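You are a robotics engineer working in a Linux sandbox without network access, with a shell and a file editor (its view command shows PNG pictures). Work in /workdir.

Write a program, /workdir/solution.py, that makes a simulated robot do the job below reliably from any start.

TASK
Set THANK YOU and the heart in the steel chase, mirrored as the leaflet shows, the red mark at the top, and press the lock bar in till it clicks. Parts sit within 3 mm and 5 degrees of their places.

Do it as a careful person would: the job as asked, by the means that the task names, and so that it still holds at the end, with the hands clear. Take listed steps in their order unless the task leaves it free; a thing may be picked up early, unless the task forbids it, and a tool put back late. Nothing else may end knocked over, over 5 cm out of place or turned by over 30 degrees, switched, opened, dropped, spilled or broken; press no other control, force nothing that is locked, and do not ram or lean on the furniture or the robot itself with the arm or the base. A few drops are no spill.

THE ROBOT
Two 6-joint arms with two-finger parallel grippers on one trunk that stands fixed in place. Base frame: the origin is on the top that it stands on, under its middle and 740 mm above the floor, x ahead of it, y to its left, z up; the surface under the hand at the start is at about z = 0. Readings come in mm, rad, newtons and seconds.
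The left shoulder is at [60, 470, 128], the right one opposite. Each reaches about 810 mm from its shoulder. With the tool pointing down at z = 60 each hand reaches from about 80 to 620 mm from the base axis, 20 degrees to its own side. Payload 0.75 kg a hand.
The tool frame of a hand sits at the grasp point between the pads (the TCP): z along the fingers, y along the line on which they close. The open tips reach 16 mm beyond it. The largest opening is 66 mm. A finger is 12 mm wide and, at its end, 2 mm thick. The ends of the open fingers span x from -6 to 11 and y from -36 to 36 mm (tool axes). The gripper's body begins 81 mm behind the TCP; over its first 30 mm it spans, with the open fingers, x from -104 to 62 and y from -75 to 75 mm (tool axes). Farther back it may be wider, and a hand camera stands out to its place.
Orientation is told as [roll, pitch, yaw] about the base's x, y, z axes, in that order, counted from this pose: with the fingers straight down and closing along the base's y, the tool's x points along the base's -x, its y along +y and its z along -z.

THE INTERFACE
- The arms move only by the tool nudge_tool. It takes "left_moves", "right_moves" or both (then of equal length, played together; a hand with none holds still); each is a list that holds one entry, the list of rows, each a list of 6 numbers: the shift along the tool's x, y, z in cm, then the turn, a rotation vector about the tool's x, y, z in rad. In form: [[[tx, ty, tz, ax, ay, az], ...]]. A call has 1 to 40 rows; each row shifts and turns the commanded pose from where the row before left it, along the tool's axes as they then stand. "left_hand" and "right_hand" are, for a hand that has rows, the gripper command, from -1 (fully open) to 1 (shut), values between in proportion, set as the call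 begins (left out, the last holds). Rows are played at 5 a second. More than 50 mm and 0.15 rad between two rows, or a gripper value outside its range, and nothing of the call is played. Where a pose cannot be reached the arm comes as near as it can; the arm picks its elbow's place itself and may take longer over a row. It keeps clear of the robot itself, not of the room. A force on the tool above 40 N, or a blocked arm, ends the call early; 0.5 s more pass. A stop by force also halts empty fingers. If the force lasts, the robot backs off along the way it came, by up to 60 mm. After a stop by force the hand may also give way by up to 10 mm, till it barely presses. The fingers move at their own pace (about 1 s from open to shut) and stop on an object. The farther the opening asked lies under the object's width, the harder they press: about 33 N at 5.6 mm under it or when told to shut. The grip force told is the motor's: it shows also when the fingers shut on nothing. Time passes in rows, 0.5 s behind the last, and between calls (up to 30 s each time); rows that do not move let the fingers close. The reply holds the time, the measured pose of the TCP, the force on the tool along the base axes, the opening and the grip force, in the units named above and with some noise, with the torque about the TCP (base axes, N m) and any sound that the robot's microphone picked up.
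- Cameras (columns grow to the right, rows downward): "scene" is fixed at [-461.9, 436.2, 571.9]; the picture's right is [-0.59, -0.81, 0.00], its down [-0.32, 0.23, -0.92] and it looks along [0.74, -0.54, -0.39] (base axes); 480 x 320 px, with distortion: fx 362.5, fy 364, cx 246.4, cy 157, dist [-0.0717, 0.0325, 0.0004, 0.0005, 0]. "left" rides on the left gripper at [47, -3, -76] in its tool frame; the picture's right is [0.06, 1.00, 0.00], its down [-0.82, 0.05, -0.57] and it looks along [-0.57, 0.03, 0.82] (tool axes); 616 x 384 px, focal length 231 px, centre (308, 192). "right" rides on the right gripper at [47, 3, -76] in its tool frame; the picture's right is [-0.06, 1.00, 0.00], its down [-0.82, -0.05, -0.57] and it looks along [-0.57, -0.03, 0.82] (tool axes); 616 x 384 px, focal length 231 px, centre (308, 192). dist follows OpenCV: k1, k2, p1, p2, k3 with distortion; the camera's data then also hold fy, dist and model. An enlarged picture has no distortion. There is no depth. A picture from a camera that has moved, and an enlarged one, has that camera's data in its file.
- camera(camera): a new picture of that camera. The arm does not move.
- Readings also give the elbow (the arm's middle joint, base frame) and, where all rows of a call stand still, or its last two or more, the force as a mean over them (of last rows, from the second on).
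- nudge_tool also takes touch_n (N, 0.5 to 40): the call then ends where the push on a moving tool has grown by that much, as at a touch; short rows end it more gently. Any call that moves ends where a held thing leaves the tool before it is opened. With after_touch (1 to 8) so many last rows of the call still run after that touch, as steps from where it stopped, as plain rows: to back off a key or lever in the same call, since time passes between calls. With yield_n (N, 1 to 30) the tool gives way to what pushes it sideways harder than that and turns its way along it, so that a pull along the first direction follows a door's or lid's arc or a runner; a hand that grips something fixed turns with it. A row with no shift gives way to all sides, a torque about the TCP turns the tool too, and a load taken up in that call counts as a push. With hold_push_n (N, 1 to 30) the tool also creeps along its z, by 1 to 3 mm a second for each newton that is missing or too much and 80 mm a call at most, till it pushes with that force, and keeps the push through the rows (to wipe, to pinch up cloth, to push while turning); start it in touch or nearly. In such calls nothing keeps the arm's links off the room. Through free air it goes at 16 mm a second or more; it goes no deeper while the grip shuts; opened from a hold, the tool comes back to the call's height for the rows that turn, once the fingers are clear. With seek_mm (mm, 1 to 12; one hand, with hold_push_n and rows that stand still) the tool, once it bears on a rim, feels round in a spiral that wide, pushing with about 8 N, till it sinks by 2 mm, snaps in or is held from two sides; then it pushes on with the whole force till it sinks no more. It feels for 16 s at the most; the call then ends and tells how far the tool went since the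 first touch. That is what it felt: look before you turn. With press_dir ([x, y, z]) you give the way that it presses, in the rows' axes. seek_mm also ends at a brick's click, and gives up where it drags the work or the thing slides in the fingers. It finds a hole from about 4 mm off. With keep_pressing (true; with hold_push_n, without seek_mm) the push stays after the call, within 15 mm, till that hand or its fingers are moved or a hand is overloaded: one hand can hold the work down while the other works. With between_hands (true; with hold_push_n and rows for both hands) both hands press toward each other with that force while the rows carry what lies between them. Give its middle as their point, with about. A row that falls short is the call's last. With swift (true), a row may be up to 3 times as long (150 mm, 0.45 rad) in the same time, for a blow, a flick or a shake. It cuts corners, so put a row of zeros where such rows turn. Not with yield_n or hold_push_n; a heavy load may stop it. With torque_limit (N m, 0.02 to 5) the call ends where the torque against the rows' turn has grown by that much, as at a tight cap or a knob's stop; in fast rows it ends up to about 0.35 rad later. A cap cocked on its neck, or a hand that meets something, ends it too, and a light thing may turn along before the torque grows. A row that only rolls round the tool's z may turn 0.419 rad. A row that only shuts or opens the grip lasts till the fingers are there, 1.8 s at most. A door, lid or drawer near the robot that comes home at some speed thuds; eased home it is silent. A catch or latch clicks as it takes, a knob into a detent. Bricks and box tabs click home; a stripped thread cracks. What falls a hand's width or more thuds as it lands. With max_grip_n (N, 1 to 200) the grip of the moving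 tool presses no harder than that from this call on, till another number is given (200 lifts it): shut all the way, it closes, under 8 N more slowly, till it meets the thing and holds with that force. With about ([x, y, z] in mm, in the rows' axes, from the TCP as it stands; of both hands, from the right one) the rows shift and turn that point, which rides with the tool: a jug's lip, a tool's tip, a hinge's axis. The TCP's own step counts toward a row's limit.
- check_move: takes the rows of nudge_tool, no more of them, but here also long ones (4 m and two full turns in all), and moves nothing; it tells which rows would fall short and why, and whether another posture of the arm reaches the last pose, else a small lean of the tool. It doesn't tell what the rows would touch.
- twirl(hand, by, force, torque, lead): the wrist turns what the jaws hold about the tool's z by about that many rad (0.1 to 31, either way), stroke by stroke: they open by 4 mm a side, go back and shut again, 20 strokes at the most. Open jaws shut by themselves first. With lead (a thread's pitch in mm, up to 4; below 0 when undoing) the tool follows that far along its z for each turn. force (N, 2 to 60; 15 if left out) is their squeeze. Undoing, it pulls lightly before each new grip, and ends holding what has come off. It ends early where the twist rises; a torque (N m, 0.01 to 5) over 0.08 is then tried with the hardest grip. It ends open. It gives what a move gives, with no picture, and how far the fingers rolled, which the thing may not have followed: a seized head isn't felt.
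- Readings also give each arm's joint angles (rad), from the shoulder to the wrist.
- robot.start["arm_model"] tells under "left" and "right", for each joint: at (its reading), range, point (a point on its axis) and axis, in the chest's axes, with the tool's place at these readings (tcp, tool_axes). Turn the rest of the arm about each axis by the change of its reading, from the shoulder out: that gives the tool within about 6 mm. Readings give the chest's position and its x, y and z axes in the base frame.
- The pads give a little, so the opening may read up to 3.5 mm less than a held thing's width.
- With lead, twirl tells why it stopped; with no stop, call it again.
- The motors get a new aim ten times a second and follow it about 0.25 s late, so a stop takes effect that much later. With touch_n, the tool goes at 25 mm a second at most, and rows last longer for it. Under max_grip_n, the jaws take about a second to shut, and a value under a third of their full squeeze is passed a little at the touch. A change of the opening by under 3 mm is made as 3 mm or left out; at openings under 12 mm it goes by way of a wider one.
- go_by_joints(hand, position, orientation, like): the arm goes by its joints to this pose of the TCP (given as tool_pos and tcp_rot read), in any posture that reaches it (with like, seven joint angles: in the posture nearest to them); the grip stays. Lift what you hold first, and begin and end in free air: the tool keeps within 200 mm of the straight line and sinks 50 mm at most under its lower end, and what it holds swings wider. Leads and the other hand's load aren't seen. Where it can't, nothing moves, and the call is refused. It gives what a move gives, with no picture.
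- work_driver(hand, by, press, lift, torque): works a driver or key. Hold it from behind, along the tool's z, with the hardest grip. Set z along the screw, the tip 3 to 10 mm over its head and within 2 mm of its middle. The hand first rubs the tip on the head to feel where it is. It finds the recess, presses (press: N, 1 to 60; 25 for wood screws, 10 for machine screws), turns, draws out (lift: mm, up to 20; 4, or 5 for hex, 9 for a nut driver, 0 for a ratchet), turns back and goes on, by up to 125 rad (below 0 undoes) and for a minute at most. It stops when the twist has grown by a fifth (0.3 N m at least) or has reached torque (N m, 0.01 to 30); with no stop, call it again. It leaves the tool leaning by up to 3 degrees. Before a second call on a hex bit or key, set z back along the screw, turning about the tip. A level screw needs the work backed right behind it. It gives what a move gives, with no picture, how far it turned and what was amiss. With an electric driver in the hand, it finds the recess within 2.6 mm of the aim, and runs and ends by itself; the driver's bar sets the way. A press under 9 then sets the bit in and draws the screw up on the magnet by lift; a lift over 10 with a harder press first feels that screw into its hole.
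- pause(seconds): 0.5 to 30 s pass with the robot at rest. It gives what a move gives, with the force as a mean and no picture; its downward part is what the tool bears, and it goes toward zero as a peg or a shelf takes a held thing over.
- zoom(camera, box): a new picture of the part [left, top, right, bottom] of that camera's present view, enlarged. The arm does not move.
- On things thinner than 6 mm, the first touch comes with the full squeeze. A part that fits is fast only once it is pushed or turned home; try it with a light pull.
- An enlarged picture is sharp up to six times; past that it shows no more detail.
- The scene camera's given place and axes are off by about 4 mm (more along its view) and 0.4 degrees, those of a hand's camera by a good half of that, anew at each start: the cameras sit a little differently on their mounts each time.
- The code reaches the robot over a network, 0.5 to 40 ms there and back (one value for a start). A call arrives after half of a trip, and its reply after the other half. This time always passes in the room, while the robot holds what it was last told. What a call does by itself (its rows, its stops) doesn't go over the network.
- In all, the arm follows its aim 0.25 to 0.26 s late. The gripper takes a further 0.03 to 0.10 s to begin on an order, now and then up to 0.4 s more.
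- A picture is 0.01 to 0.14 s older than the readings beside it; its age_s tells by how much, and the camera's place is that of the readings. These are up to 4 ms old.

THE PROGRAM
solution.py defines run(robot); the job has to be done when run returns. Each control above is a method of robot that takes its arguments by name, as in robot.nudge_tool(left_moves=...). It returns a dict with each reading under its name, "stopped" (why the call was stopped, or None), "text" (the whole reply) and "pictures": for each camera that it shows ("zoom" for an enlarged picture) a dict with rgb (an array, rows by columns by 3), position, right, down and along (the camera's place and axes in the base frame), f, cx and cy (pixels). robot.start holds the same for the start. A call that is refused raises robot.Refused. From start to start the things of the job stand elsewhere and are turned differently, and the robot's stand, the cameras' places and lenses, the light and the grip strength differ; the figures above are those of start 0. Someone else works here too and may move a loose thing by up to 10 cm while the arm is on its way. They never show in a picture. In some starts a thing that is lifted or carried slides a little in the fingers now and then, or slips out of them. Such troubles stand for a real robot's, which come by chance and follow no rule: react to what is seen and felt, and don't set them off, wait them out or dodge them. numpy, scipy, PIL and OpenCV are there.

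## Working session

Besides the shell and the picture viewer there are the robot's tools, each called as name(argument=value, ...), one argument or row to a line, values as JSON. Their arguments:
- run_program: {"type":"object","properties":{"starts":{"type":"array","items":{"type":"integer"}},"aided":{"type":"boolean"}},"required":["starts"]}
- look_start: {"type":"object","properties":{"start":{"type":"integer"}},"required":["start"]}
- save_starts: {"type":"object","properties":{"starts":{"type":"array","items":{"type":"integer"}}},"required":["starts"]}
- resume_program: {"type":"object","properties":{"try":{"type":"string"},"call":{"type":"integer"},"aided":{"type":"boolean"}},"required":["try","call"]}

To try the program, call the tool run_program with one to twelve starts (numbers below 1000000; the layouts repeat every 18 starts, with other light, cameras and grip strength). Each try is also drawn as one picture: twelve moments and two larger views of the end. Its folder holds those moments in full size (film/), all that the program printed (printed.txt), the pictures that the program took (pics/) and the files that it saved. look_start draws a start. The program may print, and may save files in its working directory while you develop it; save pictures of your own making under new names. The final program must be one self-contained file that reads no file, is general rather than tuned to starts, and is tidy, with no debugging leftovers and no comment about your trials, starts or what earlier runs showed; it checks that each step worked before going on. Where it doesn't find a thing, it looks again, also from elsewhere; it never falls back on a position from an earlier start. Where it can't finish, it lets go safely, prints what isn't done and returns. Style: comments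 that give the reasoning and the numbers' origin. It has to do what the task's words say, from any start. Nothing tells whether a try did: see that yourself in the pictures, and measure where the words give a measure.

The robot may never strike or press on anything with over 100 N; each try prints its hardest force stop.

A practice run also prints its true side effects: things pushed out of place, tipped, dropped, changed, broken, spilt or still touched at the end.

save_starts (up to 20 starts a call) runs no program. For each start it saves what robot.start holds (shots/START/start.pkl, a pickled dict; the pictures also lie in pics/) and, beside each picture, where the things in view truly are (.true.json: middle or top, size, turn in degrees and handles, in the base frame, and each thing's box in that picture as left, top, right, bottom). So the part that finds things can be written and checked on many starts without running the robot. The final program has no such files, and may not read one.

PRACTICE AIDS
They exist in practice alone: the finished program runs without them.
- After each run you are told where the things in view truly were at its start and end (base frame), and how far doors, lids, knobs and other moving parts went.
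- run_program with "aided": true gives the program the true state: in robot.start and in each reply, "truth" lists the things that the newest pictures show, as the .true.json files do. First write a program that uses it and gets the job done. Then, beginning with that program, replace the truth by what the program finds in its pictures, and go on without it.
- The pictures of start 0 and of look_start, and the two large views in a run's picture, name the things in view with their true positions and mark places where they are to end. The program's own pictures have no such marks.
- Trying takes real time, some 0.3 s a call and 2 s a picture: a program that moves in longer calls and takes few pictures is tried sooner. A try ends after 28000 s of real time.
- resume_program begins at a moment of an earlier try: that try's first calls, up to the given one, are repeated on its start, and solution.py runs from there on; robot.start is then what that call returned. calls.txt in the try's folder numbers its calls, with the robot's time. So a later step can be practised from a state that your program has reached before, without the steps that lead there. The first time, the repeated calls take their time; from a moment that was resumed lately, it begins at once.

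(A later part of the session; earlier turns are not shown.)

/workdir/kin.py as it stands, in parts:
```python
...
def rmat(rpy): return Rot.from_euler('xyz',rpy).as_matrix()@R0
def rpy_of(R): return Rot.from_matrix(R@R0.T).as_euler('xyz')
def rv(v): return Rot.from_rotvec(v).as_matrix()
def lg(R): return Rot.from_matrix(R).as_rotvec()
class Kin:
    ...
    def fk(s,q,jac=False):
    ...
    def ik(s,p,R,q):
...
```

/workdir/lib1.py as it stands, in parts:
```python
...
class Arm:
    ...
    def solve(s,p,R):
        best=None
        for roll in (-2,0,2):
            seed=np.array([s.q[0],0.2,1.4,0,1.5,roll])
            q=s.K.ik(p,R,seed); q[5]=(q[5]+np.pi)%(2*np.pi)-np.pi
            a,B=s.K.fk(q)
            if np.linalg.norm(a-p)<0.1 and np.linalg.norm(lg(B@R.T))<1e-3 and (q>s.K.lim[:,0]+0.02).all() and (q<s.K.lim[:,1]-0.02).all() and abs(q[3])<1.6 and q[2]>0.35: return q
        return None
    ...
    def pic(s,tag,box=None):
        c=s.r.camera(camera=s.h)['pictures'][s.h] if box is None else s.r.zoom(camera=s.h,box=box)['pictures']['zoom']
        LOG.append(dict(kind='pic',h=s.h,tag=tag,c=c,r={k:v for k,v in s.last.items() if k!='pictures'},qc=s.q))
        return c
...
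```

View /workdir/pics/m.png

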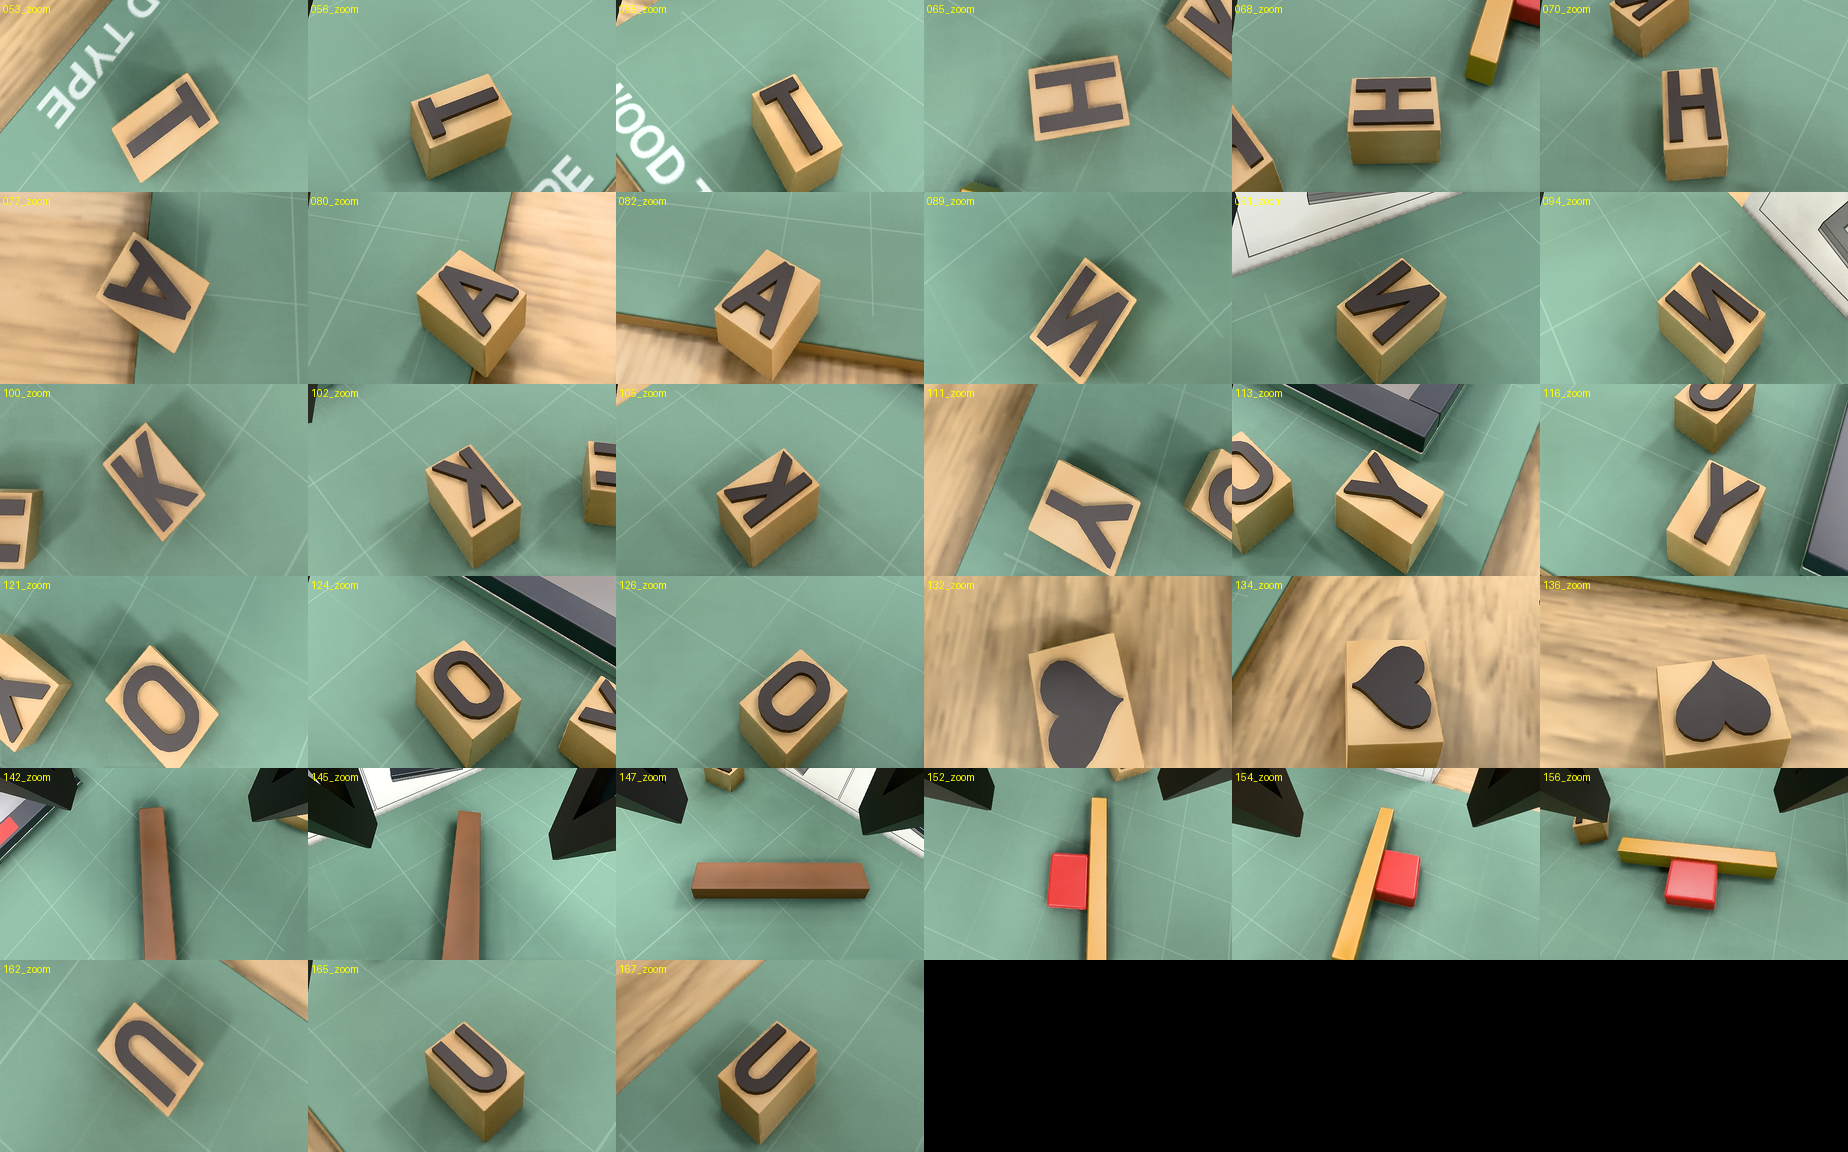

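```bash
cd /workdir; cat > vis0.py <<'E'
import numpy as np, cv2, pickle
from kin import *
np.set_printoptions(suppress=True,linewidth=200,precision=2)
def T(R=np.eye(3),p=(0,0,0)):
    M=np.eye(4);M[:3,:3]=R;M[:3,3]=p;return M
def inv(M): return T(M[:3,:3].T,-M[:3,:3].T@M[:3,3])
def app(M,P): return np.asarray(P)@M[:3,:3].T+M[:3,3]
def cam_T(c):
    U,_,V=np.linalg.svd(np.stack([c['right'],c['down'],c['along']],1)); return T(U@V,c['position'])
class Pic:
    def __init__(s,c):
        s.c=c;s.rgb=c['rgb'];s.f=c['f'];s.cc=np.array([c['cx'],c['cy']])-0.5
        s.lab=cv2.cvtColor(s.rgb.astype(np.float32)/255,cv2.COLOR_RGB2Lab); s.bl={}
        s.T=cam_T(c)
    def blur(s,g):
        g=round(g,1)
        if g not in s.bl: s.bl[g]=cv2.GaussianBlur(s.lab,(0,0),g)
        return s.bl[g]
    def pr(s,P): return P[...,:2]/P[...,2:]*s.f+s.cc
def samp(img,uv):
    sh=uv.shape[:-1];m=uv.reshape(sh[0],-1,2).astype(np.float32)
    return cv2.remap(img,m[...,0],m[...,1],cv2.INTER_LINEAR,borderMode=cv2.BORDER_REPLICATE).reshape(sh+img.shape[2:])
def box_edges(lo,hi,eye):
    out=[]
    vis=[[eye[a]<lo[a],eye[a]>hi[a]] for a in range(3)];B=np.array([lo,hi],float)
    for a in range(3):
        b,c=(a+1)%3,(a+2)%3
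        for i in (0,1):
            for j in (0,1):
                if vis[b][i] or vis[c][j]:
                    p=np.zeros((2,3));p[:,a]=B[:,a];p[:,b]=B[i,b];p[:,c]=B[j,c];out.append(p)
    return out
def loop(P,z):
    P=np.c_[np.array(P,float),np.full(len(P),z)];return [np.array([P[i],P[(i+1)%len(P)]]) for i in range(len(P))]
def rect(x0,x1,y0,y1,z): return loop([(x0,y0),(x1,y0),(x1,y1),(x0,y1)],z)
def hidden(P,eye,boxes):
    h=np.zeros(len(P),bool);d=eye-P;d=np.where(abs(d)<1e-9,1e-9,d)
    for lo,hi in boxes:
        a=(np.array(lo)+.3-P)/d;b=(np.array(hi)-.3-P)/d
        t0=np.minimum(a,b).max(1);t1=np.maximum(a,b).min(1)
        h|=(t1>np.maximum(t0,0))&(t0<1)
    return h
def samples(pic,segs,M,gap=5):
    idx=[];fr=[]
    S=np.array(segs);uv=pic.pr(app(M,S));L=np.linalg.norm(uv[:,1]-uv[:,0],axis=1)
    for i,l in enumerate(L):
        n=int(min(l,3000)/gap)
        if n<1 and l>gap*.4:n=1
        idx+= [i]*n; fr+=list((np.arange(n)+.5)/max(n,1))
    return np.array(idx),np.array(fr)
def geom(pic,segs,M,idx,fr):
    S=np.array(segs)[idx];P=S[:,0]+(S[:,1]-S[:,0])*fr[:,None]
    uv=pic.pr(app(M,P));t=pic.pr(app(M,P+1e-3*(S[:,1]-S[:,0])))-uv;t/=np.linalg.norm(t,axis=1)[:,None]
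    return P,uv,t,np.c_[t[:,1],-t[:,0]]
def search(pic,uv,t,n,rng):
    st=max(rng/10,0.4);s=np.arange(-12,13)*st
    g=uv[:,None,None]+s[None,:,None,None]*n[:,None,None]+np.array([-2,-1,0,1,2])[None,None,:,None]*t[:,None,None]
    pr=samp(pic.blur(max(0.7,st*0.8)),g).mean(2)
    m=np.linalg.norm(pr[:,2:]-pr[:,:-2],axis=-1)/(2*st)*max(1,st);s=s[1:-1]
    pk=(m[:,1:-1]>=m[:,:-2])&(m[:,1:-1]>m[:,2:])
    sc=np.where(pk,np.sqrt(m[:,1:-1])*np.exp(-.5*(s[1:-1]/rng)**2),0);k=sc.argmax(1)+1;i=np.arange(len(k))
    a,b,c=m[i,k-1],m[i,k],m[i,k+1];d=s[k]+st*.5*(a-c)/np.minimum(a-2*b+c,-1e-6)
    return d,np.where(sc.max(1)>0,b,0)
def match(pic,segs,M,rng,boxes=(),mask=None):
    idx,fr=samples(pic,segs,M);P,uv,t,n=geom(pic,segs,M,idx,fr)
    ok=(uv>3).all(1)&(uv<np.array(pic.rgb.shape[1::-1])-4).all(1)&~hidden(P,inv(M)[:3,3],boxes)
    if mask is not None: ok&=samp(mask,uv[:,None])[:,0]==0
    idx,fr,P,uv,t,n=[a[ok] for a in (idx,fr,P,uv,t,n)]
    d,m=search(pic,uv,t,n,rng)
    return dict(idx=idx,fr=fr,P=P,uv=uv+n*d[:,None],n=n,m=m,d=d)
def fit(pic,model,M,ranges=(12,8,5,3,2,2),mask=None,prior=(10,0.1)):
    M0=M
    for rng in ranges:
        segs,boxes=model(inv(M)[:3,3]);a=match(pic,segs,M,rng,boxes,mask)
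        w0=np.clip((a['m']-0.7)/2,0,1)
        for it in range(4):
            Q=app(M,a['P']);r=((a['uv']-pic.pr(Q))*a['n']).sum(1)
            g=np.c_[a['n'],-(a['n']*Q[:,:2]).sum(1)/Q[:,2]]*pic.f/Q[:,2:]
            J=np.c_[g,np.cross(Q-M[:3,3],g)]
            sc=max(rng/4,0.5);w=w0/(1+(r/sc)**2)**2/sc**2/4
            Pm=np.diag([prior[0]**-2.]*3+[prior[1]**-2.]*3);e=np.r_[M0[:3,3]-M[:3,3],lg(M0[:3,:3]@M[:3,:3].T)]
            x=np.linalg.solve(J.T@(J*w[:,None])+Pm,J.T@(w*r)+Pm@e)
            M=T(rv(x[3:])@M[:3,:3],M[:3,3]+x[:3])
    a['r']=r;a['w']=w0
    return M,((abs(r)<1)*w0).mean(),a
def coarse(pic,model,M,R=40,mask=None,rolls=(-.1,-.05,0,.05,.1)):
    best=(-1,M);img=pic.blur(2.5);gx=cv2.Sobel(img,-1,1,0)/8;gy=cv2.Sobel(img,-1,0,1)/8
    G=np.dstack([(gx*gx).sum(2),(gx*gy).sum(2),(gy*gy).sum(2)]).astype(np.float32)
    if mask is not None:G[mask>0]=0
    G=np.pad(G,((1,1),(1,1),(0,0)))
    sh=np.stack(np.meshgrid(*[np.arange(-R,R+1,3.)]*2),-1).reshape(-1,2)
    for ro in rolls:
        d=M[:3,3]/np.linalg.norm(M[:3,3]);M1=T(rv(d*ro)@M[:3,:3],M[:3,3])
        segs,boxes=model(inv(M1)[:3,3]);idx,fr=samples(pic,segs,M1,7);P,uv,t,n=geom(pic,segs,M1,idx,fr)
        ok=~hidden(P,inv(M1)[:3,3],boxes);uv,n=uv[ok],n[ok]
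        g=samp(G,uv[:,None]+sh[None]+1);e=g[...,0]*n[:,:1]**2+2*g[...,1]*n[:,:1]*n[:,1:]+g[...,2]*n[:,1:]**2
        sc=(e/(g[...,0]+g[...,2]+2))**2;sc=sc.mean(0);k=sc.argmax()
        if sc[k]>best[0]:
            u=pic.pr(M1[:3,3])+sh[k];d2=np.r_[(u-pic.cc)/pic.f,1];d2/=np.linalg.norm(d2)
            best=(sc[k],T(rv(np.cross(d,d2)))@M1)
    return best[1]
def draw(pic,model,M,im=None,col=(255,255,0)):
    if im is None: im=pic.rgb.copy()
    segs,boxes=model(inv(M)[:3,3]);idx,fr=samples(pic,segs,M,3);P,uv,t,n=geom(pic,segs,M,idx,fr)
    for u in uv[~hidden(P,inv(M)[:3,3],boxes)]:
        x,y=np.round(u).astype(int)
        if 0<=x<im.shape[1] and 0<=y<im.shape[0]: im[y,x]=col
    return im
def sheet(ims,out,cols=3,scale=1):
    h,w=ims[0].shape[:2];W=np.zeros((h*((len(ims)+cols-1)//cols),w*cols,3),np.uint8)
    for k,i in enumerate(ims):W[h*(k//cols):h*(k//cols)+i.shape[0],w*(k%cols):w*(k%cols)+i.shape[1]]=i
    cv2.imwrite(out,cv2.resize(W,None,fx=scale,fy=scale,interpolation=cv2.INTER_AREA)[...,::-1])
def darkmask(pic):
    m=(pic.blur(1.5)[...,0]<17).astype(np.uint8);m=cv2.morphologyEx(m,cv2.MORPH_OPEN,np.ones((13,13)))
    return cv2.dilate(m,np.ones((9,9)))
E
cat > cal_chase.py <<'E'
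from vis0 import *
from scipy.optimize import least_squares
names='ox ix iy rx0 rx1 ry tx0 tx1 ty'.split()
g=np.array([66,50,56,51.5,64.5,20,53,63,5.5])
def segs_of(g):
    ox,ix,iy,rx0,rx1,ry,tx0,tx1,ty=g
    return rect(-ox,ox,-72,72,17)+rect(-ix,ix,-iy,iy,17)+rect(rx0,rx1,-ry,ry,17)+loop([(tx0,-ty),(tx1,0),(tx0,ty)],17)
L=pickle.load(open('runs/005_start0/log.pkl','rb'))['log']
E=[e for e in L if e['kind']=='pic' and e['tag']=='chase']
W=T(np.eye(3),[285,0,9]);D=[]
for e in E:
    p=Pic(e['c']);mk=darkmask(p);model=lambda eye:(segs_of(g),[])
    M=coarse(p,model,inv(p.T)@W,45,mk);M,q,a=fit(p,model,M,mask=mk);D.append([p,mk,M,a,e,q])
for it in range(3):
    def res(x):
        out=[];S=np.array(segs_of(x[:len(g)]))
        for k,(p,mk,M,a,e,q) in enumerate(D):
            v=x[len(g)+6*k:][:6];M2=M@T(rv(v[3:]/100),v[:3]);s=S[a['idx']];P=s[:,0]+(s[:,1]-s[:,0])*a['fr'][:,None]
            out.append(((a['uv']-p.pr(app(M2,P)))*a['n']).sum(1)*a['w'])
        return np.concatenate(out)
    from scipy.sparse import lil_matrix
    n=[len(d[3]['w']) for d in D];sp=lil_matrix((sum(n),len(g)+6*len(D)));sp[:,:len(g)]=1;o=0
    for k,m in enumerate(n):sp[o:o+m,len(g)+6*k:len(g)+6*k+6]=1;o+=m
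    x=least_squares(res,np.r_[g,np.zeros(6*len(D))],loss='cauchy',f_scale=0.4,jac_sparsity=sp,max_nfev=15).x
    g=x[:len(g)];print(dict(zip(names,g.round(2))))
    for d in D:
        d[2],d[5],d[3]=fit(d[0],lambda eye:(segs_of(g),[]),d[2],(4,2,2),d[1])
out=[]
for p,mk,M,a,e,q in D:
    Tc=W@inv(M);r=e['r'];h=e['h'];Tt=T(rmat(r[h+'_tcp_rot']),r[h+'_tool_pos']);X=inv(Tt)@p.T
    Tr=Tc@inv(X)
    print(h,round(q,2),Tt[:3,3],'rpy',rpy_of(Tt[:3,:3]),'dp',Tr[:3,3]-Tt[:3,3],'drot',np.degrees(lg(Tr[:3,:3]@Tt[:3,:3].T)),'tool',np.degrees(lg(Tt[:3,:3].T@Tr[:3,:3])),X[:3,3])
    out.append((h,Tt,X,Tc,e['qc']))
pickle.dump(out,open('chase_poses.pkl','wb'))
sheet([draw(d[0],lambda eye:(segs_of(g),[]),d[2]) for d in D[::3]],'pics/m.png')
E
python3 cal_chase.py
```

```text
{'ox': np.float64(65.95), 'ix': np.float64(50.04), 'iy': np.float64(56.26), 'rx0': np.float64(51.91), 'rx1': np.float64(64.35), 'ry': np.float64(20.16), 'tx0': np.float64(53.4), 'tx1': np.float64(63.04), 'ty': np.float64(5.68)}
{'ox': np.float64(65.92), 'ix': np.float64(50.11), 'iy': np.float64(56.43), 'rx0': np.float64(51.88), 'rx1': np.float64(64.25), 'ry': np.float64(20.21), 'tx0': np.float64(53.61), 'tx1': np.float64(63.02), 'ty': np.float64(5.77)}
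{'ox': np.float64(65.9), 'ix': np.float64(50.16), 'iy': np.float64(56.48), 'rx0': np.float64(51.87), 'rx1': np.float64(64.22), 'ry': np.float64(20.23), 'tx0': np.float64(53.62), 'tx1': np.float64(62.95), 'ty': np.float64(5.81)}
left 0.86 [255.5  11.  225.9] rpy [-0.04  0.04 -0.  ] dp [7.1  7.01 4.07] drot [0.32 2.13 2.15] tool [-0.22  2.05 -2.24] [ 47.23  -2.21 -75.37]
left 0.81 [305.2  38.5 228.3] rpy [-0.11  0.16 -0.01] dp [5.21 6.24 3.87] drot [0.37 1.76 1.96] tool [-0.03  1.53 -2.18] [ 47.35  -2.16 -75.41]
left 0.85 [272.8  15.3 199.9] rpy [-0.08 -0.04 -0.  ] dp [6.63 6.48 3.51] drot [0.16 2.12 2.52] tool [-0.26  1.92 -2.67] [ 47.25  -2.44 -75.19]
left 0.9 [311.7  55.3 191.3] rpy [0.04 0.28 1.57] dp [-0.72 11.13  0.45] drot [-0.82  3.03  2.48] tool [-2.22  0.97 -3.18] [ 46.38  -2.39 -75.71]
left 0.94 [259.8  23.8 195.2] rpy [-0.06  0.1   1.57] dp [-6.21  9.84  1.57] drot [0.07 0.99 2.55] tool [-0.74 -0.23 -2.62] [ 46.42  -2.36 -75.52]
left 0.9 [307.2  37.9 177.6] rpy [0.05 0.13 1.57] dp [0.39 9.22 1.84] drot [-0.03  3.06  2.43] tool [-2.73  0.17 -2.79] [ 46.39  -2.44 -75.18]
left 0.86 [292.3  10.9 181.6] rpy [-0.01  0.06 -1.57] dp [ 2.52 -0.57  3.63] drot [-0.27  1.7   2.34] tool [ 1.84 -0.3  -2.23] [ 47.85  -3.09 -75.22]
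left 0.95 [311.3   5.8 174.6] rpy [-0.08  0.03 -1.57] dp [ 3.38 -0.42  3.97] drot [-0.25  1.75  2.12] tool [ 1.82 -0.41 -2.03] [ 47.33  -3.3  -75.09]
left 0.8 [286.4  -5.5 124.3] rpy [ 0.09  0.14 -1.57] dp [4.41 3.21 2.41] drot [-1.87  2.26  2.16] tool [ 2.54 -1.69 -2.  ] [ 47.42  -3.55 -75.35]
left 0.98 [273.7  16.4 153.7] rpy [0.01 0.   2.6 ] dp [-3.28  6.23  2.1 ] drot [-0.35  2.99  2.72] tool [-1.83 -2.35 -2.75] [ 46.56  -3.02 -75.4 ]
left 0.64 [296.4   4.8 151.2] rpy [-0.05  0.03  2.6 ] dp [7.53 2.05 6.77] drot [1.85 7.47 1.62] tool [-2.22 -7.43 -1.34] [ 46.58  -2.99 -75.13]
left 0.8 [251.8  38.4 175.5] rpy [-0.06  0.26  2.59] dp [-3.25  7.17  0.35] drot [-0.59  2.76  2.91] tool [-1.14 -2.22 -3.2 ] [ 46.34  -3.07 -75.63]
left 0.9 [291.1  39.9 187.3] rpy [0.02 0.18 2.6 ] dp [-5.07  7.41  0.7 ] drot [-0.9   2.36  2.8 ] tool [-1.46 -1.5  -3.14] [ 46.31  -3.05 -75.57]
right 0.84 [294.2 -13.4 179.9] rpy [-0.08  0.11 -0.  ] dp [-2.09  2.37  3.29] drot [ 0.81 -0.41 -2.47] tool [-1.09 -0.22  2.38] [ 46.54   2.48 -75.38]
right 0.87 [299.2 -28.5 148.2] rpy [0.02 0.06 1.56] dp [-1.29  1.59  2.03] drot [ 1.22  0.2  -2.62] tool [-0.36 -1.26  2.58] [ 47.19   2.23 -75.34]
right 0.9 [288.5 -24.1 195.6] rpy [-0.02 -0.    1.57] dp [-1.08  1.44  1.91] drot [ 1.33  0.4  -2.55] tool [-0.4  -1.27  2.58] [ 47.51   2.59 -75.53]
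right 0.94 [267.7   5.8 140.8] rpy [-0.01  0.28  1.57] dp [-1.16  2.79  1.45] drot [ 0.93 -0.31 -2.28] tool [-0.33 -0.91  2.28] [ 47.24   2.35 -75.41]
right 0.94 [297.2 -22.3 148.6] rpy [ 0.04  0.07 -1.56] dp [-1.17  0.81  2.29] drot [ 1.07  0.2  -2.62] tool [0.   0.97 2.67] [ 46.63   3.17 -75.17]
right 0.88 [264.9 -32.9 150.8] rpy [ 0.07  0.23 -1.56] dp [-4.26 -0.    2.47] drot [ 1.35 -0.35 -2.63] tool [-0.95  1.16  2.57] [ 46.68   3.17 -75.3 ]
right 0.86 [299.9 -31.4 168.6] rpy [-0.02  0.14 -1.57] dp [-0.37  0.74  2.29] drot [ 0.99  0.63 -2.7 ] tool [0.25 1.04 2.74] [ 46.74   3.27 -75.25]
right 0.94 [286.7 -53.2 162.5] rpy [ 0.02  0.21 -1.57] dp [-0.17  0.59  1.93] drot [ 1.06  0.82 -2.8 ] tool [0.22 1.01 2.92] [ 46.73   3.15 -75.71]
right 0.88 [287.   -0.2 180.7] rpy [-0.02  0.16  2.6 ] dp [-0.37  2.13  1.78] drot [ 1.19  0.61 -2.39] tool [ 0.3  -1.09  2.49] [ 47.44   3.25 -75.03]
right 0.96 [310.2 -44.2 208.1] rpy [-0.09 -0.03  2.6 ] dp [0.02 0.13 1.99] drot [ 1.45  0.9  -2.61] tool [ 0.85 -1.28  2.71] [ 47.34   3.08 -75.25]
right 0.91 [274.5   0.6 163.6] rpy [0.14 0.09 2.61] dp [-0.32  1.43  1.79] drot [ 1.03  0.44 -2.43] tool [ 0.45 -1.25  2.32] [ 47.4    2.5  -75.56]
right 0.92 [240.5 -15.4 123. ] rpy [-0.03  0.29  2.6 ] dp [-3.31  1.44  1.05] drot [ 1.4  -0.15 -2.63] tool [ 0.46 -0.5   2.91] [ 47.16   2.87 -75.21]
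```

View /workdir/pics/m.png

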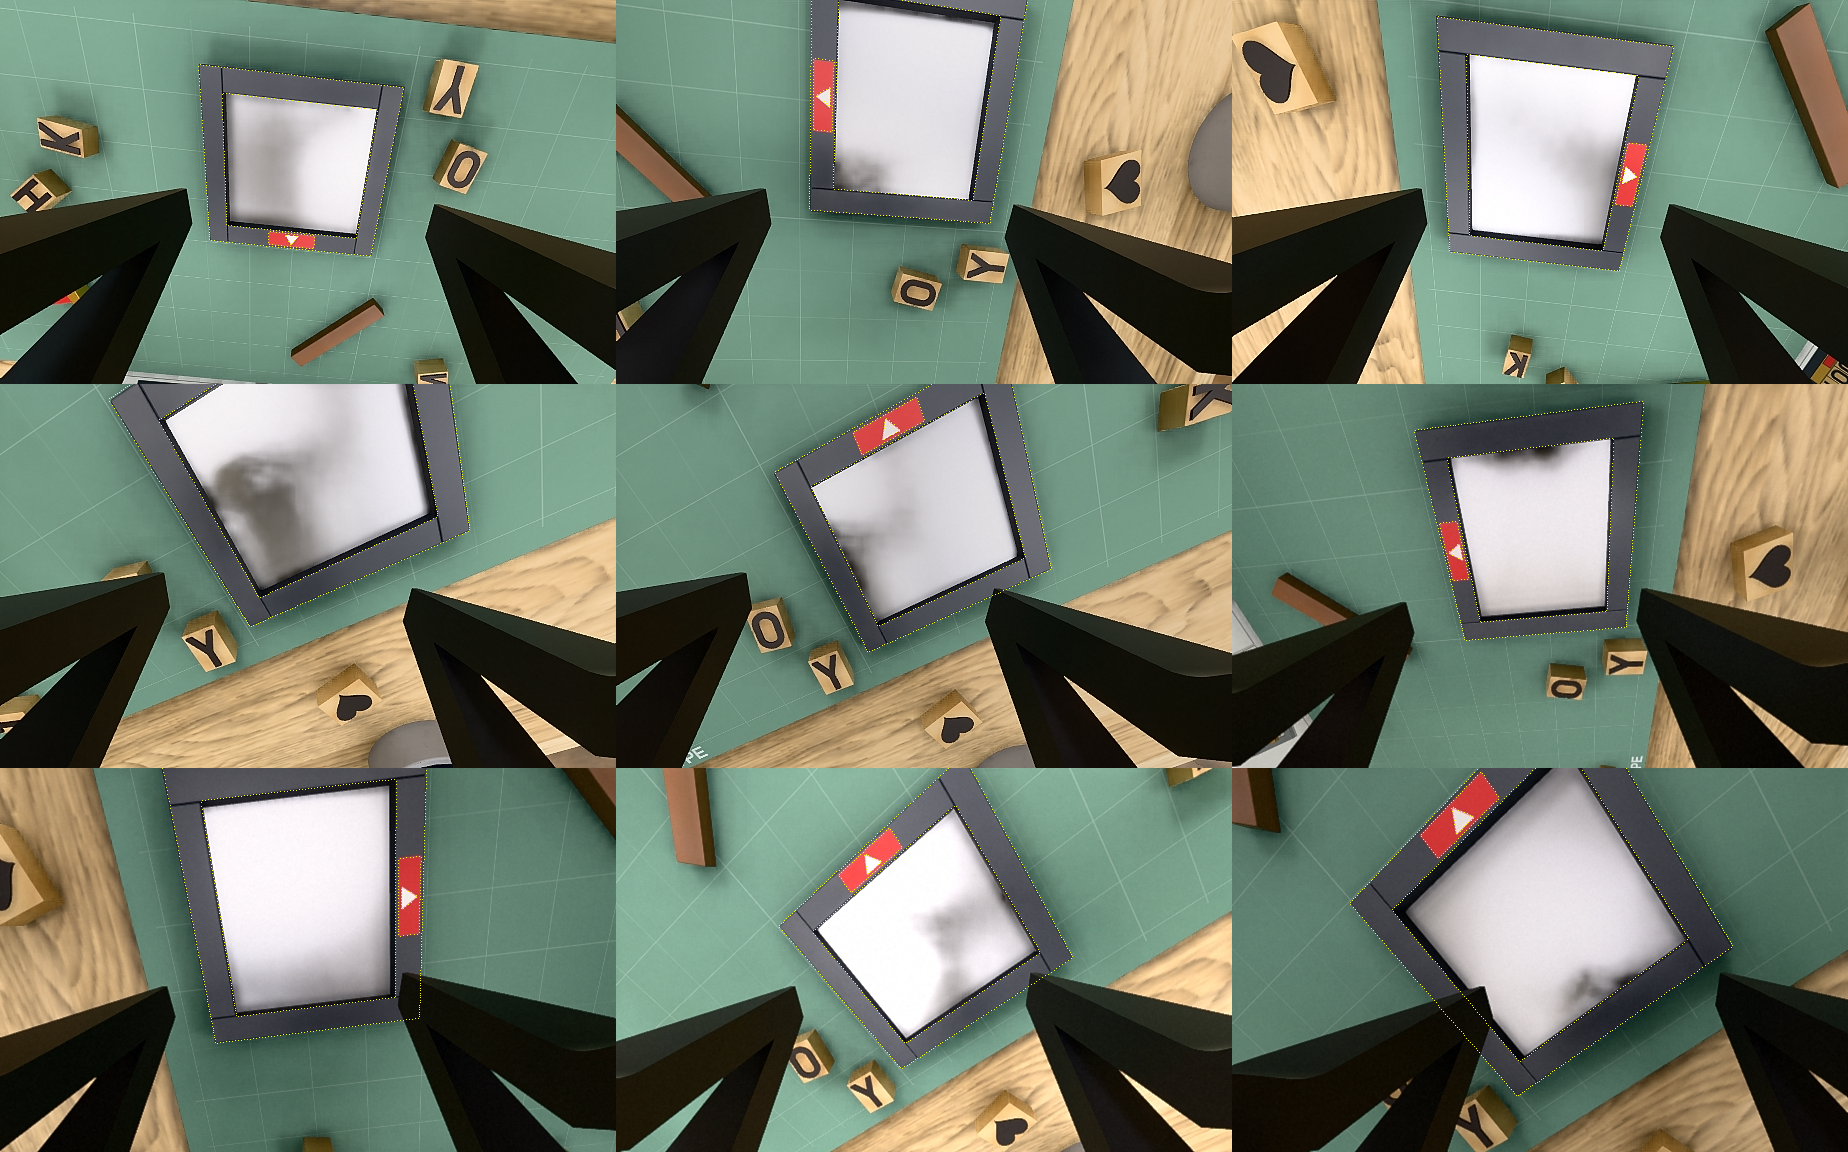

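```bash
cd /workdir; cat > an2.py <<'E'
from vis0 import *
from scipy.optimize import least_squares
O=pickle.load(open('chase_poses.pkl','rb'));st=pickle.load(open('shots/0/start.pkl','rb'))
O=[o for i,o in enumerate(O) if i!=10]
for h in ('left','right'):
    K=Kin(st,h);D=[o for o in O if o[0]==h]
    X=T(D[0][2][:3,:3],np.mean([o[2][:3,3] for o in D],0))
    Q=[K.ik(o[1][:3,3],o[1][:3,:3],o[4]) for o in D]
    print(h,X)
    for o,q in zip(D,Q):
        Tr=o[3]@inv(X);qt=K.ik(Tr[:3,3],Tr[:3,:3],q)
        print(q,'true-read',((qt-q)*1e3).round(0),'cmd-read',((o[4]-q)*1e3).round(0), 'rot given vs X',np.degrees(lg(o[2][:3,:3]@X[:3,:3].T)))
E
python3 an2.py
```

```text
left [[  0.06  -0.82  -0.57  46.9 ]
 [  1.     0.05   0.03  -2.76]
 [  0.    -0.57   0.82 -75.39]
 [  0.     0.     0.     1.  ]]
[1.15 0.53 0.81 0.05 1.78 1.15] true-read [-31.   3. -18.  33.  35.  16.] cmd-read [  0.   4.   8.   8. -13.   6.] rot given vs X [0. 0. 0.]
[0.97 0.53 0.82 0.2  1.79 1.02] true-read [-25.   4. -17.  26.  31.  23.] cmd-read [ -4. -25.  24.   5.  -9.  -6.] rot given vs X [ 0.08  0.06 -0.05]
[ 1.13  0.46  1.02 -0.    1.58  1.13] true-read [-30.   3. -17.  31.  33.  18.] cmd-read [  0. -27.   9.  -2.  -1.   6.] rot given vs X [-0.06  0.03 -0.02]
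[0.94 0.3  1.32 0.2  1.32 2.48] true-read [-33. -29.  45.  51.   1.   8.] cmd-read [ -2. -24.   8.   6.  -5.   6.] rot given vs X [-0.08  0.09  0.02]
[ 1.16  0.38  1.16 -0.02  1.49  2.73] true-read [ -0. -40.  56.  11.  -7.  45.] cmd-read [ -1.  16. -10.  -1.   7.  -1.] rot given vs X [-0.03  0.   -0.02]
[1.01 0.44 1.13 0.11 1.5  2.57] true-read [-29. -14.  19.  45.  23.  18.] cmd-read [-3. 14. -5.  3.  0. -2.] rot given vs X [-0.09 -0.03 -0.06]
[ 1.11  0.66  0.74 -0.01  1.8  -0.46] true-read [-16.  19. -46.  33.  34.  31.] cmd-read [-1.  6.  6.  5. -5. -3.] rot given vs X [ 0.03 -0.13 -0.01]
[ 1.06  0.75  0.59  0.05  1.86 -0.5 ] true-read [-16.  35. -77.  33.  50.  34.] cmd-read [-4. 12. -5.  7. -1. -2.] rot given vs X [-0.02 -0.08 -0.06]
[ 1.18  0.73  0.81 -0.14  1.69 -0.41] true-read [-28. -22.  27.  50. -19.  14.] cmd-read [  1. -38.  19.   2. -13.   9.] rot given vs X [-0.02 -0.06 -0.06]
[ 1.13  0.52  1.08  0.    1.54 -2.55] true-read [-20. -19.  25.  52.  10.  26.] cmd-read [ -7. -27.   3.   9.   1.  -8.] rot given vs X [-0.14 -0.07  0.03]
[ 1.24  0.28  1.4  -0.22  1.3  -2.41] true-read [-17. -20.  21.  46.  11.  28.] cmd-read [ -3. -20.  -1.   5.   0.  -3.] rot given vs X [-0.08 -0.04  0.01]
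[ 1.11  0.34  1.26 -0.08  1.39 -2.57] true-read [-14. -30.  41.  41.  -4.  35.] cmd-read [-8. 13. -8.  8.  2. -8.] rot given vs X [-0.14 -0.06 -0.03]
right [[ -0.06  -0.82  -0.57  47.05]
 [  1.    -0.05  -0.04   2.84]
 [  0.    -0.57   0.82 -75.34]
 [  0.     0.     0.     1.  ]]
[1.07 0.73 0.61 0.07 1.92 1.09] true-read [  2. -15.  15.   6. -19.  46.] cmd-read [ -3.  17. -25.   9.  12.   1.] rot given vs X [0. 0. 0.]
[ 1.08  0.58  0.98 -0.01  1.64 -0.49] true-read [ -4. -10.  10.  18. -15.  42.] cmd-read [ -0. -35.   9.   4.  -6.  -6.] rot given vs X [-0.2   0.04  0.02]
[ 1.11  0.52  0.93 -0.02  1.68 -0.47] true-read [ -4. -13.  14.  18. -18.  43.] cmd-read [ -4. -42.   8.   9.  -6.  -0.] rot given vs X [-0.09 -0.03  0.06]
[ 1.2   0.97  0.32 -0.12  2.1  -0.42] true-read [ -1.  16. -39.  13.  12.  43.] cmd-read [ -1. -26.  63.   8. -35.   4.] rot given vs X [-0.11  0.03 -0.01]
[ 1.08  0.48  1.16 -0.    1.42  2.65] true-read [ -1. -12.  13.   6. -15.  46.] cmd-read [ -5. -33.  11.   8.  -7.   1.] rot given vs X [-0.08 -0.13  0.06]
[1.12 0.28 1.47 0.04 1.15 2.67] true-read [ 12. -24.  31. -13. -32.  63.] cmd-read [ -1. -29.  12.  10. -15.  -0.] rot given vs X [-0.14 -0.08  0.06]
[1.04 0.42 1.19 0.09 1.42 2.6 ] true-read [ -4.  -9.   9.  11. -12.  43.] cmd-read [-4.  9. -0.  9. -6. -7.] rot given vs X [-0.12 -0.11  0.06]
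[1.03 0.28 1.44 0.1  1.24 2.58] true-read [ -5.  -9.   7.  12. -10.  43.] cmd-read [ -4. -27.  13.   9. -12.  -5.] rot given vs X [-0.05 -0.11  0.03]
[ 1.18  0.63  0.79 -0.17  1.72 -1.44] true-read [ -6.   2. -11.  20.   2.  40.] cmd-read [  1.  -0.  11.   7. -11.   1.] rot given vs X [-0.17 -0.07  0.03]
[ 1.03  0.42  1.05  0.03  1.58 -1.57] true-read [-10. -11.  12.  24. -13.  38.] cmd-read [ -6. -36.  17.   8. -13.  -7.] rot given vs X [-0.21 -0.06  0.07]
[ 1.17  0.78  0.58 -0.07  1.93 -1.46] true-read [ -7.   3. -14.  22.   3.  42.] cmd-read [-4. -1.  7.  8. -2.  1.] rot given vs X [-0.21 -0.02  0.05]
[ 1.31  0.51  1.21 -0.29  1.47 -1.26] true-read [ 4. -5.  3.  8. -4. 54.] cmd-read [ -1. -32.   8.   4.  -7.   2.] rot given vs X [-0.23 -0.06  0.04]
```

```bash
cd /workdir; cat >> cal_chase.py <<'E'
pickle.dump([(e['h'],e['r'],e['qc'],p.c,M,a) for p,mk,M,a,e,q in D],open('chase_matches.pkl','wb'))
E
python3 cal_chase.py >/dev/null; cat > an3.py <<'E'
from vis0 import *
from scipy.optimize import least_squares
O=pickle.load(open('chase_matches.pkl','rb'));st=pickle.load(open('shots/0/start.pkl','rb'))
O=[o for i,o in enumerate(O) if i!=10]
W=T(np.eye(3),[285,0,9])
for h in ('left','right'):
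    K=Kin(st,h);D=[o for o in O if o[0]==h];P=[Pic(o[3]) for o in D]
    Tt=[T(rmat(o[1][h+'_tcp_rot']),o[1][h+'_tool_pos']) for o in D]
    X=inv(Tt[0])@P[0].T;X[:3,3]=np.mean([(inv(t)@p.T)[:3,3] for t,p in zip(Tt,P)],0)
    Q=[K.ik(t[:3,3],t[:3,:3],o[2]) for t,o in zip(Tt,D)]
    for src in ('tcp','cam'):
      if src=='cam': Q=[K.ik((p.T@inv(X))[:3,3],(p.T@inv(X))[:3,:3],o[2]) for p,o in zip(P,D)]
      def camT(x,q):
        p,R=K.fk(q+x[:6]/1e3);return T(R,p)@X@T(rv(x[9:12]/1e3),x[6:9])
      def res(x,split=False):
        out=[]
        for o,p,q in zip(D,P,Q):
            a=o[5];M=inv(camT(x,q))@W@T(rv([0,0,x[15]/1e3]),x[12:15])
            out.append(((a['uv']-p.pr(app(M,a['P'])))*a['n']).sum(1)*a['w']*(abs(a['r'])<1))
        return out if split else np.r_[np.concatenate(out)/5,x[:6]/40,x[6:9]/2,x[9:12]/5,x[12:]/1]
      x=least_squares(res,np.zeros(16),loss='soft_l1').x
      print(h,src,x,'rms',np.array([np.sqrt((r**2).mean()) for r in res(x,1)]))
    for o,q in zip(D,Q):
        Tm=camT(x,q);Tv=W@inv(o[4]);d=Tv@inv(Tm)
        print('  shift at chase',app(d,W[:3,3]+[0,0,17])-W[:3,3]-[0,0,17],'rot',np.degrees(lg(d[:3,:3])),'cmd-read',((o[2]-q)*1e3).round(0))
E
python3 an3.py
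```

```text
left tcp [-16.79  -8.81   1.86  32.26  18.13  28.16   0.51   2.74   3.23  -8.43   5.71   2.24  -0.07  -0.54   0.21   0.13] rms [0.42 0.43 0.39 0.42 0.6  0.42 0.48 0.52 0.73 0.59 0.49 0.41]
left cam [-16.58  -8.99   1.71  31.29  17.82  28.22   0.85   2.94   3.33  -7.2    4.02   1.57  -0.38  -0.31   0.38   0.23] rms [0.44 0.47 0.38 0.42 0.73 0.48 0.55 0.48 0.74 0.59 0.44 0.56]
  shift at chase [0.07 0.74 0.57] rot [0.12 0.64 0.01] cmd-read [  0.   7.   2.   8. -11.   6.]
  shift at chase [0.35 0.82 0.37] rot [ 0.28  0.23 -0.01] cmd-read [ -4. -20.  15.   3.  -5.  -6.]
  shift at chase [0.4  0.38 0.46] rot [0.14 0.51 0.05] cmd-read [ -0. -25.   6.  -2.  -1.   5.]
  shift at chase [ 0.51  0.55 -1.02] rot [-0.71  0.49  0.18] cmd-read [ -2. -22.   5.   4.  -4.   8.]
  shift at chase [-0.39  0.27  0.07] rot [-0.03 -1.33 -0.  ] cmd-read [ -1.  18. -13.  -1.   8.  -2.]
  shift at chase [ 0.62  0.01 -1.05] rot [-0.08  0.74  0.03] cmd-read [-3. 16. -9.  2.  0. -2.]
  shift at chase [0.01 0.07 0.27] rot [0.33 0.23 0.02] cmd-read [-0. 14. -7.  3.  2. -3.]
  shift at chase [0.64 0.21 0.18] rot [ 0.32  0.28 -0.07] cmd-read [ -4.  19. -18.   7.   7.  -3.]
  shift at chase [ 0.57  0.79 -0.16] rot [-1.22  0.84 -0.44] cmd-read [  1. -33.  10.   2.  -8.   6.]
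  shift at chase [ 0.25  0.45 -1.56] rot [-0.13  0.61  0.09] cmd-read [ -6. -25.   0.   6.   2.  -6.]
  shift at chase [0.42 0.46 0.23] rot [-0.15  0.28 -0.  ] cmd-read [ -3. -17.  -4.   3.   2.  -2.]
  shift at chase [ 0.73  0.49 -0.51] rot [-0.38 -0.18  0.17] cmd-read [ -7.  16. -11.   6.   4.  -7.]
right tcp [ -2.91  -6.93   8.06  12.57 -16.39  43.01   0.31   1.06  -0.59  -0.33   1.99   1.87   0.8    1.02  -0.     0.14] rms [0.76 0.32 0.53 0.3  0.46 0.69 0.38 0.27 0.26 0.31 0.27 0.46]
right cam [  1.25 -10.2   10.26   9.92 -18.75  46.99   0.24   0.33   0.45   0.36   1.07   1.27   0.21   1.43  -0.23  -0.09] rms [0.72 0.35 0.4  0.42 0.45 0.78 0.25 0.41 0.34 0.42 0.38 0.47]
  shift at chase [-0.6  -1.24  1.3 ] rot [-0.18 -0.22  0.11] cmd-read [ -2.  18. -26.   9.  12.   2.]
  shift at chase [ 0.03 -1.33  0.38] rot [0.08 0.25 0.01] cmd-read [  2. -37.  13.   1.  -9.  -4.]
  shift at chase [ 0.11 -1.25  0.06] rot [0.08 0.26 0.01] cmd-read [ -3. -41.   7.   7.  -6.  -0.]
  shift at chase [-0.28 -1.25 -0.02] rot [-0.25  0.24  0.01] cmd-read [ -0. -31.  72.   7. -41.   6.]
  shift at chase [ 0.02 -1.61  0.17] rot [-0.26  0.08  0.06] cmd-read [ -5. -33.  11.  10.  -8.  -0.]
  shift at chase [-0.86 -1.49  0.68] rot [-0.09 -0.92  0.09] cmd-read [ -1. -29.  11.  13. -15.  -2.]
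  shift at chase [-0.07 -1.52  0.16] rot [-0.18  0.38  0.05] cmd-read [-4.  9. -0. 12. -7. -9.]
  shift at chase [ 0.11 -1.36 -0.25] rot [-0.19  0.4  -0.01] cmd-read [ -4. -27.  14.  11. -15.  -6.]
  shift at chase [ 0.08 -1.2   0.1 ] rot [-0.29  0.65 -0.01] cmd-read [  2.   0.   9.   5. -12.   1.]
  shift at chase [ 0.13 -1.36  0.45] rot [0.28 0.65 0.01] cmd-read [ -5. -37.  19.   7. -17.  -8.]
  shift at chase [-0.13 -1.52 -0.09] rot [-0.06  0.76  0.01] cmd-read [ -3.  -8.  20.   8. -13.   2.]
  shift at chase [-0.24 -1.39  0.19] rot [-0.37 -0.18 -0.29] cmd-read [  0. -34.  10.   2. -11.   2.]
```

```bash
cd /workdir; cat > cal_fing.py <<'E'
from vis0 import *
from scipy.optimize import least_squares
L=pickle.load(open('runs/006_start0/log.pkl','rb'));st=L['start']
E=[e for e in L['log'] if e['kind']=='pic' and e['tag']=='own'][:4]
def Xof(st,h):
    return inv(T(rmat(st[h+'_tcp_rot']),st[h+'_tool_pos']))@cam_T(st['pictures'][h])
XS={h:[Xof(pickle.load(open(f'shots/{s}/start.pkl','rb')),h) for s in range(18)] for h in ('left','right')}
XM={}
for h in XS:
    XM[h]=T(Rot.from_matrix([x[:3,:3] for x in XS[h]]).mean().as_matrix(),np.mean([x[:3,3] for x in XS[h]],0))
    print(h,XM[h].round(4).tolist(),'\n sd',np.std([x[:3,3] for x in XS[h]],0),np.degrees(np.std([lg(x[:3,:3]@XM[h][:3,:3].T) for x in XS[h]],0)))
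print([round(pickle.load(open(f'shots/{s}/start.pkl','rb'))['pictures'][h]['f'],1) for s in range(18) for h in ('left','right')])
print([e['r']['right_gripper_width'] for e in E])
names='xa xb z t s1 s2 s3 y0'.split()
def segs_of(g,w):
    xa,xb,z,t,s1,s2,s3,y0=g;S=[]
    for s in (1,-1):
        y=w/2+y0
        P=np.array([[xa-s1*25,y,z-25],[xa,y,z],[xb,y,z],[xb,y+t,z],[xb+s2*20,y+t+s3*20,z-20]])*[1,s,1]
        S+=[P[i:i+2] for i in range(4)]
    return S
g=np.array([-4,8,16,2,.3,.3,.35,0]);M=inv(XM['right']);P=[Pic(e['c']) for e in E];Wd=[e['r']['right_gripper_width'] for e in E]
Ms=[coarse(p,lambda eye:(segs_of(g,w),[]),M,30,rolls=(0,)) for p,w in zip(P,Wd)];M=Ms[0]
M=T(inv(XM['right'])[:3,:3],M[:3,3])
for rng in (14,10,8,5,3,2,2):
    A=[match(p,segs_of(g,w),M,rng) for p,w in zip(P,Wd)]
    def res(x):
        out=[]
        for p,w,a in zip(P,Wd,A):
            s=np.array(segs_of(x[:8],w))[a['idx']];Q=s[:,0]+(s[:,1]-s[:,0])*a['fr'][:,None]
            out.append(((a['uv']-p.pr(app(M@T(rv(x[11:]),x[8:11]),Q)))*a['n']).sum(1))
        return np.r_[np.concatenate(out),(x[2]-16)*10,(x[0]+x[1]-4)*10,(x[5]-x[4])*100,x[11:]*100]
    o=least_squares(res,np.r_[g,np.zeros(6)],loss='cauchy',f_scale=rng/4);x=o.x;g=x[:8];M=M@T(rv(x[11:]),x[8:11])
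    print(dict(zip(names,g.round(2).tolist())),inv(M)[:3,3],np.degrees(lg(inv(M)[:3,:3]@XM['right'][:3,:3].T)),np.median(abs(o.fun)))
sheet([draw(p,lambda eye:(segs_of(g,w),[]),M) for p,w in zip(P,Wd)],'pics/m.png',2)
for h in XM:
    o=[]
    for s in range(18):
        p=Pic(pickle.load(open(f'shots/{s}/start.pkl','rb'))['pictures'][h]);md=lambda eye:(segs_of(g,66),[])
        M1=coarse(p,md,inv(XM[h]),15,rolls=(0,));M1=T(inv(XM[h])[:3,:3],M1[:3,3]);M1,q,a=fit(p,md,M1,(5,3,2,2),prior=(5,0.003));o.append(np.r_[inv(M1)[:3,3],q])
    o=np.array(o);print(h,o.T,'\nmean',o.mean(0),o.std(0))
E
python3 cal_fing.py
```

```text
left [[0.0599, -0.8168, -0.5738, 47.0708], [0.9982, 0.0489, 0.0346, -2.937], [-0.0002, -0.5748, 0.8183, -75.2287], [0.0, 0.0, 0.0, 1.0]] 
 sd [0.54 0.43 0.18] [0.07 0.05 0.06]
right [[-0.0599, -0.8167, -0.5739, 46.9502], [0.9982, -0.0492, -0.0343, 2.9053], [-0.0002, -0.5749, 0.8182, -75.2491], [0.0, 0.0, 0.0, 1.0]] 
 sd [0.49 0.46 0.18] [0.07 0.05 0.08]
[230.7, 230.7, 230.7, 230.7, 230.7, 230.7, 230.7, 230.7, 230.7, 230.7, 230.7, 230.7, 230.7, 230.7, 230.7, 230.7, 230.7, 230.7, 230.7, 230.7, 230.7, 230.7, 230.7, 230.7, 230.7, 230.7, 230.7, 230.7, 230.7, 230.7, 230.7, 230.7, 230.7, 230.7, 230.7, 230.7]
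[66.0, 50.2, 33.0, 17.2]
{'xa': -1.92, 'xb': 5.92, 'z': 16.0, 't': 1.13, 's1': 0.35, 's2': 0.32, 's3': 0.41, 'y0': 0.3} [ 53.04   3.28 -72.39] [-0.   -5.48 -0.01] 1.1732783844196826
{'xa': -2.91, 'xb': 6.91, 'z': 16.0, 't': 1.38, 's1': 0.09, 's2': 0.28, 's3': 0.43, 'y0': 0.12} [ 51.93   3.18 -72.9 ] [-0.04 -4.31 -0.04] 0.6797645248636703
{'xa': -3.1, 'xb': 7.1, 'z': 16.0, 't': 1.33, 's1': 0.08, 's2': 0.27, 's3': 0.4, 'y0': 0.23} [ 50.72   2.91 -74.11] [-0.18 -3.29 -0.11] 0.4352602773877116
{'xa': -3.07, 'xb': 7.07, 'z': 16.0, 't': 1.37, 's1': 0.1, 's2': 0.26, 's3': 0.41, 'y0': 0.11} [ 49.61   2.74 -74.2 ] [-0.26 -2.71 -0.16] 0.4057062651335128
{'xa': -3.07, 'xb': 7.07, 'z': 16.0, 't': 1.42, 's1': 0.1, 's2': 0.25, 's3': 0.42, 'y0': 0.02} [ 49.09   2.77 -74.13] [-0.24 -2.45 -0.15] 0.33559715576431753
{'xa': -3.09, 'xb': 7.09, 'z': 16.0, 't': 1.47, 's1': 0.09, 's2': 0.25, 's3': 0.43, 'y0': -0.04} [ 48.78   2.77 -74.05] [-0.23 -2.29 -0.15] 0.3013900688256541
{'xa': -3.08, 'xb': 7.08, 'z': 16.0, 't': 1.47, 's1': 0.1, 's2': 0.24, 's3': 0.44, 'y0': -0.08} [ 48.38   2.92 -74.03] [-0.16 -2.09 -0.12] 0.305488624006787
left [[ 40.7   45.81  44.83  45.96  46.24  45.25  45.58  43.72  48.84  44.5   45.76  47.96  43.45  45.41  42.94  48.24  47.43  46.8 ]
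 [ -0.99  -4.25  -2.8   -2.82  -3.43   0.29  -3.06  -3.54  -5.46  -2.53  -2.87  -4.12  -4.07  -1.34  -4.65  -2.25  -0.27  -5.85]
 [-74.02 -76.21 -72.37 -73.39 -74.1  -74.49 -73.84 -73.85 -73.65 -73.47 -74.47 -79.69 -72.41 -74.71 -73.67 -74.65 -74.21 -76.44]
 [  0.69   0.91   0.64   0.91   0.91   0.89   0.91   0.77   0.89   0.86   0.41   0.88   0.76   0.86   0.82   0.98   0.8    0.88]] 
mean [ 45.52  -3.   -74.43   0.82] [1.97 1.62 1.63 0.13]
right [[ 45.43  46.59  49.25  46.45  47.22  44.88  46.61  47.48  43.66  46.69  42.15  45.4   48.42  45.69  43.9   44.02  49.17  44.06]
 [  3.29   0.63   5.09   0.5    0.21   3.21   3.1    4.11   2.46   1.78   2.42   1.02   3.63   2.92   1.85   3.7    4.66   3.57]
 [-75.26 -78.1  -76.22 -74.86 -78.62 -72.92 -74.66 -76.79 -73.34 -80.7  -75.43 -74.28 -76.88 -73.12 -74.89 -73.76 -79.25 -73.19]
 [  0.91   0.88   0.93   0.91   0.93   0.82   0.86   0.91   0.77   0.88   0.82   0.93   0.84   0.98   0.84   0.8    0.95   0.89]] 
mean [ 45.95   2.68 -75.68   0.88] [1.91 1.39 2.23 0.06]
```

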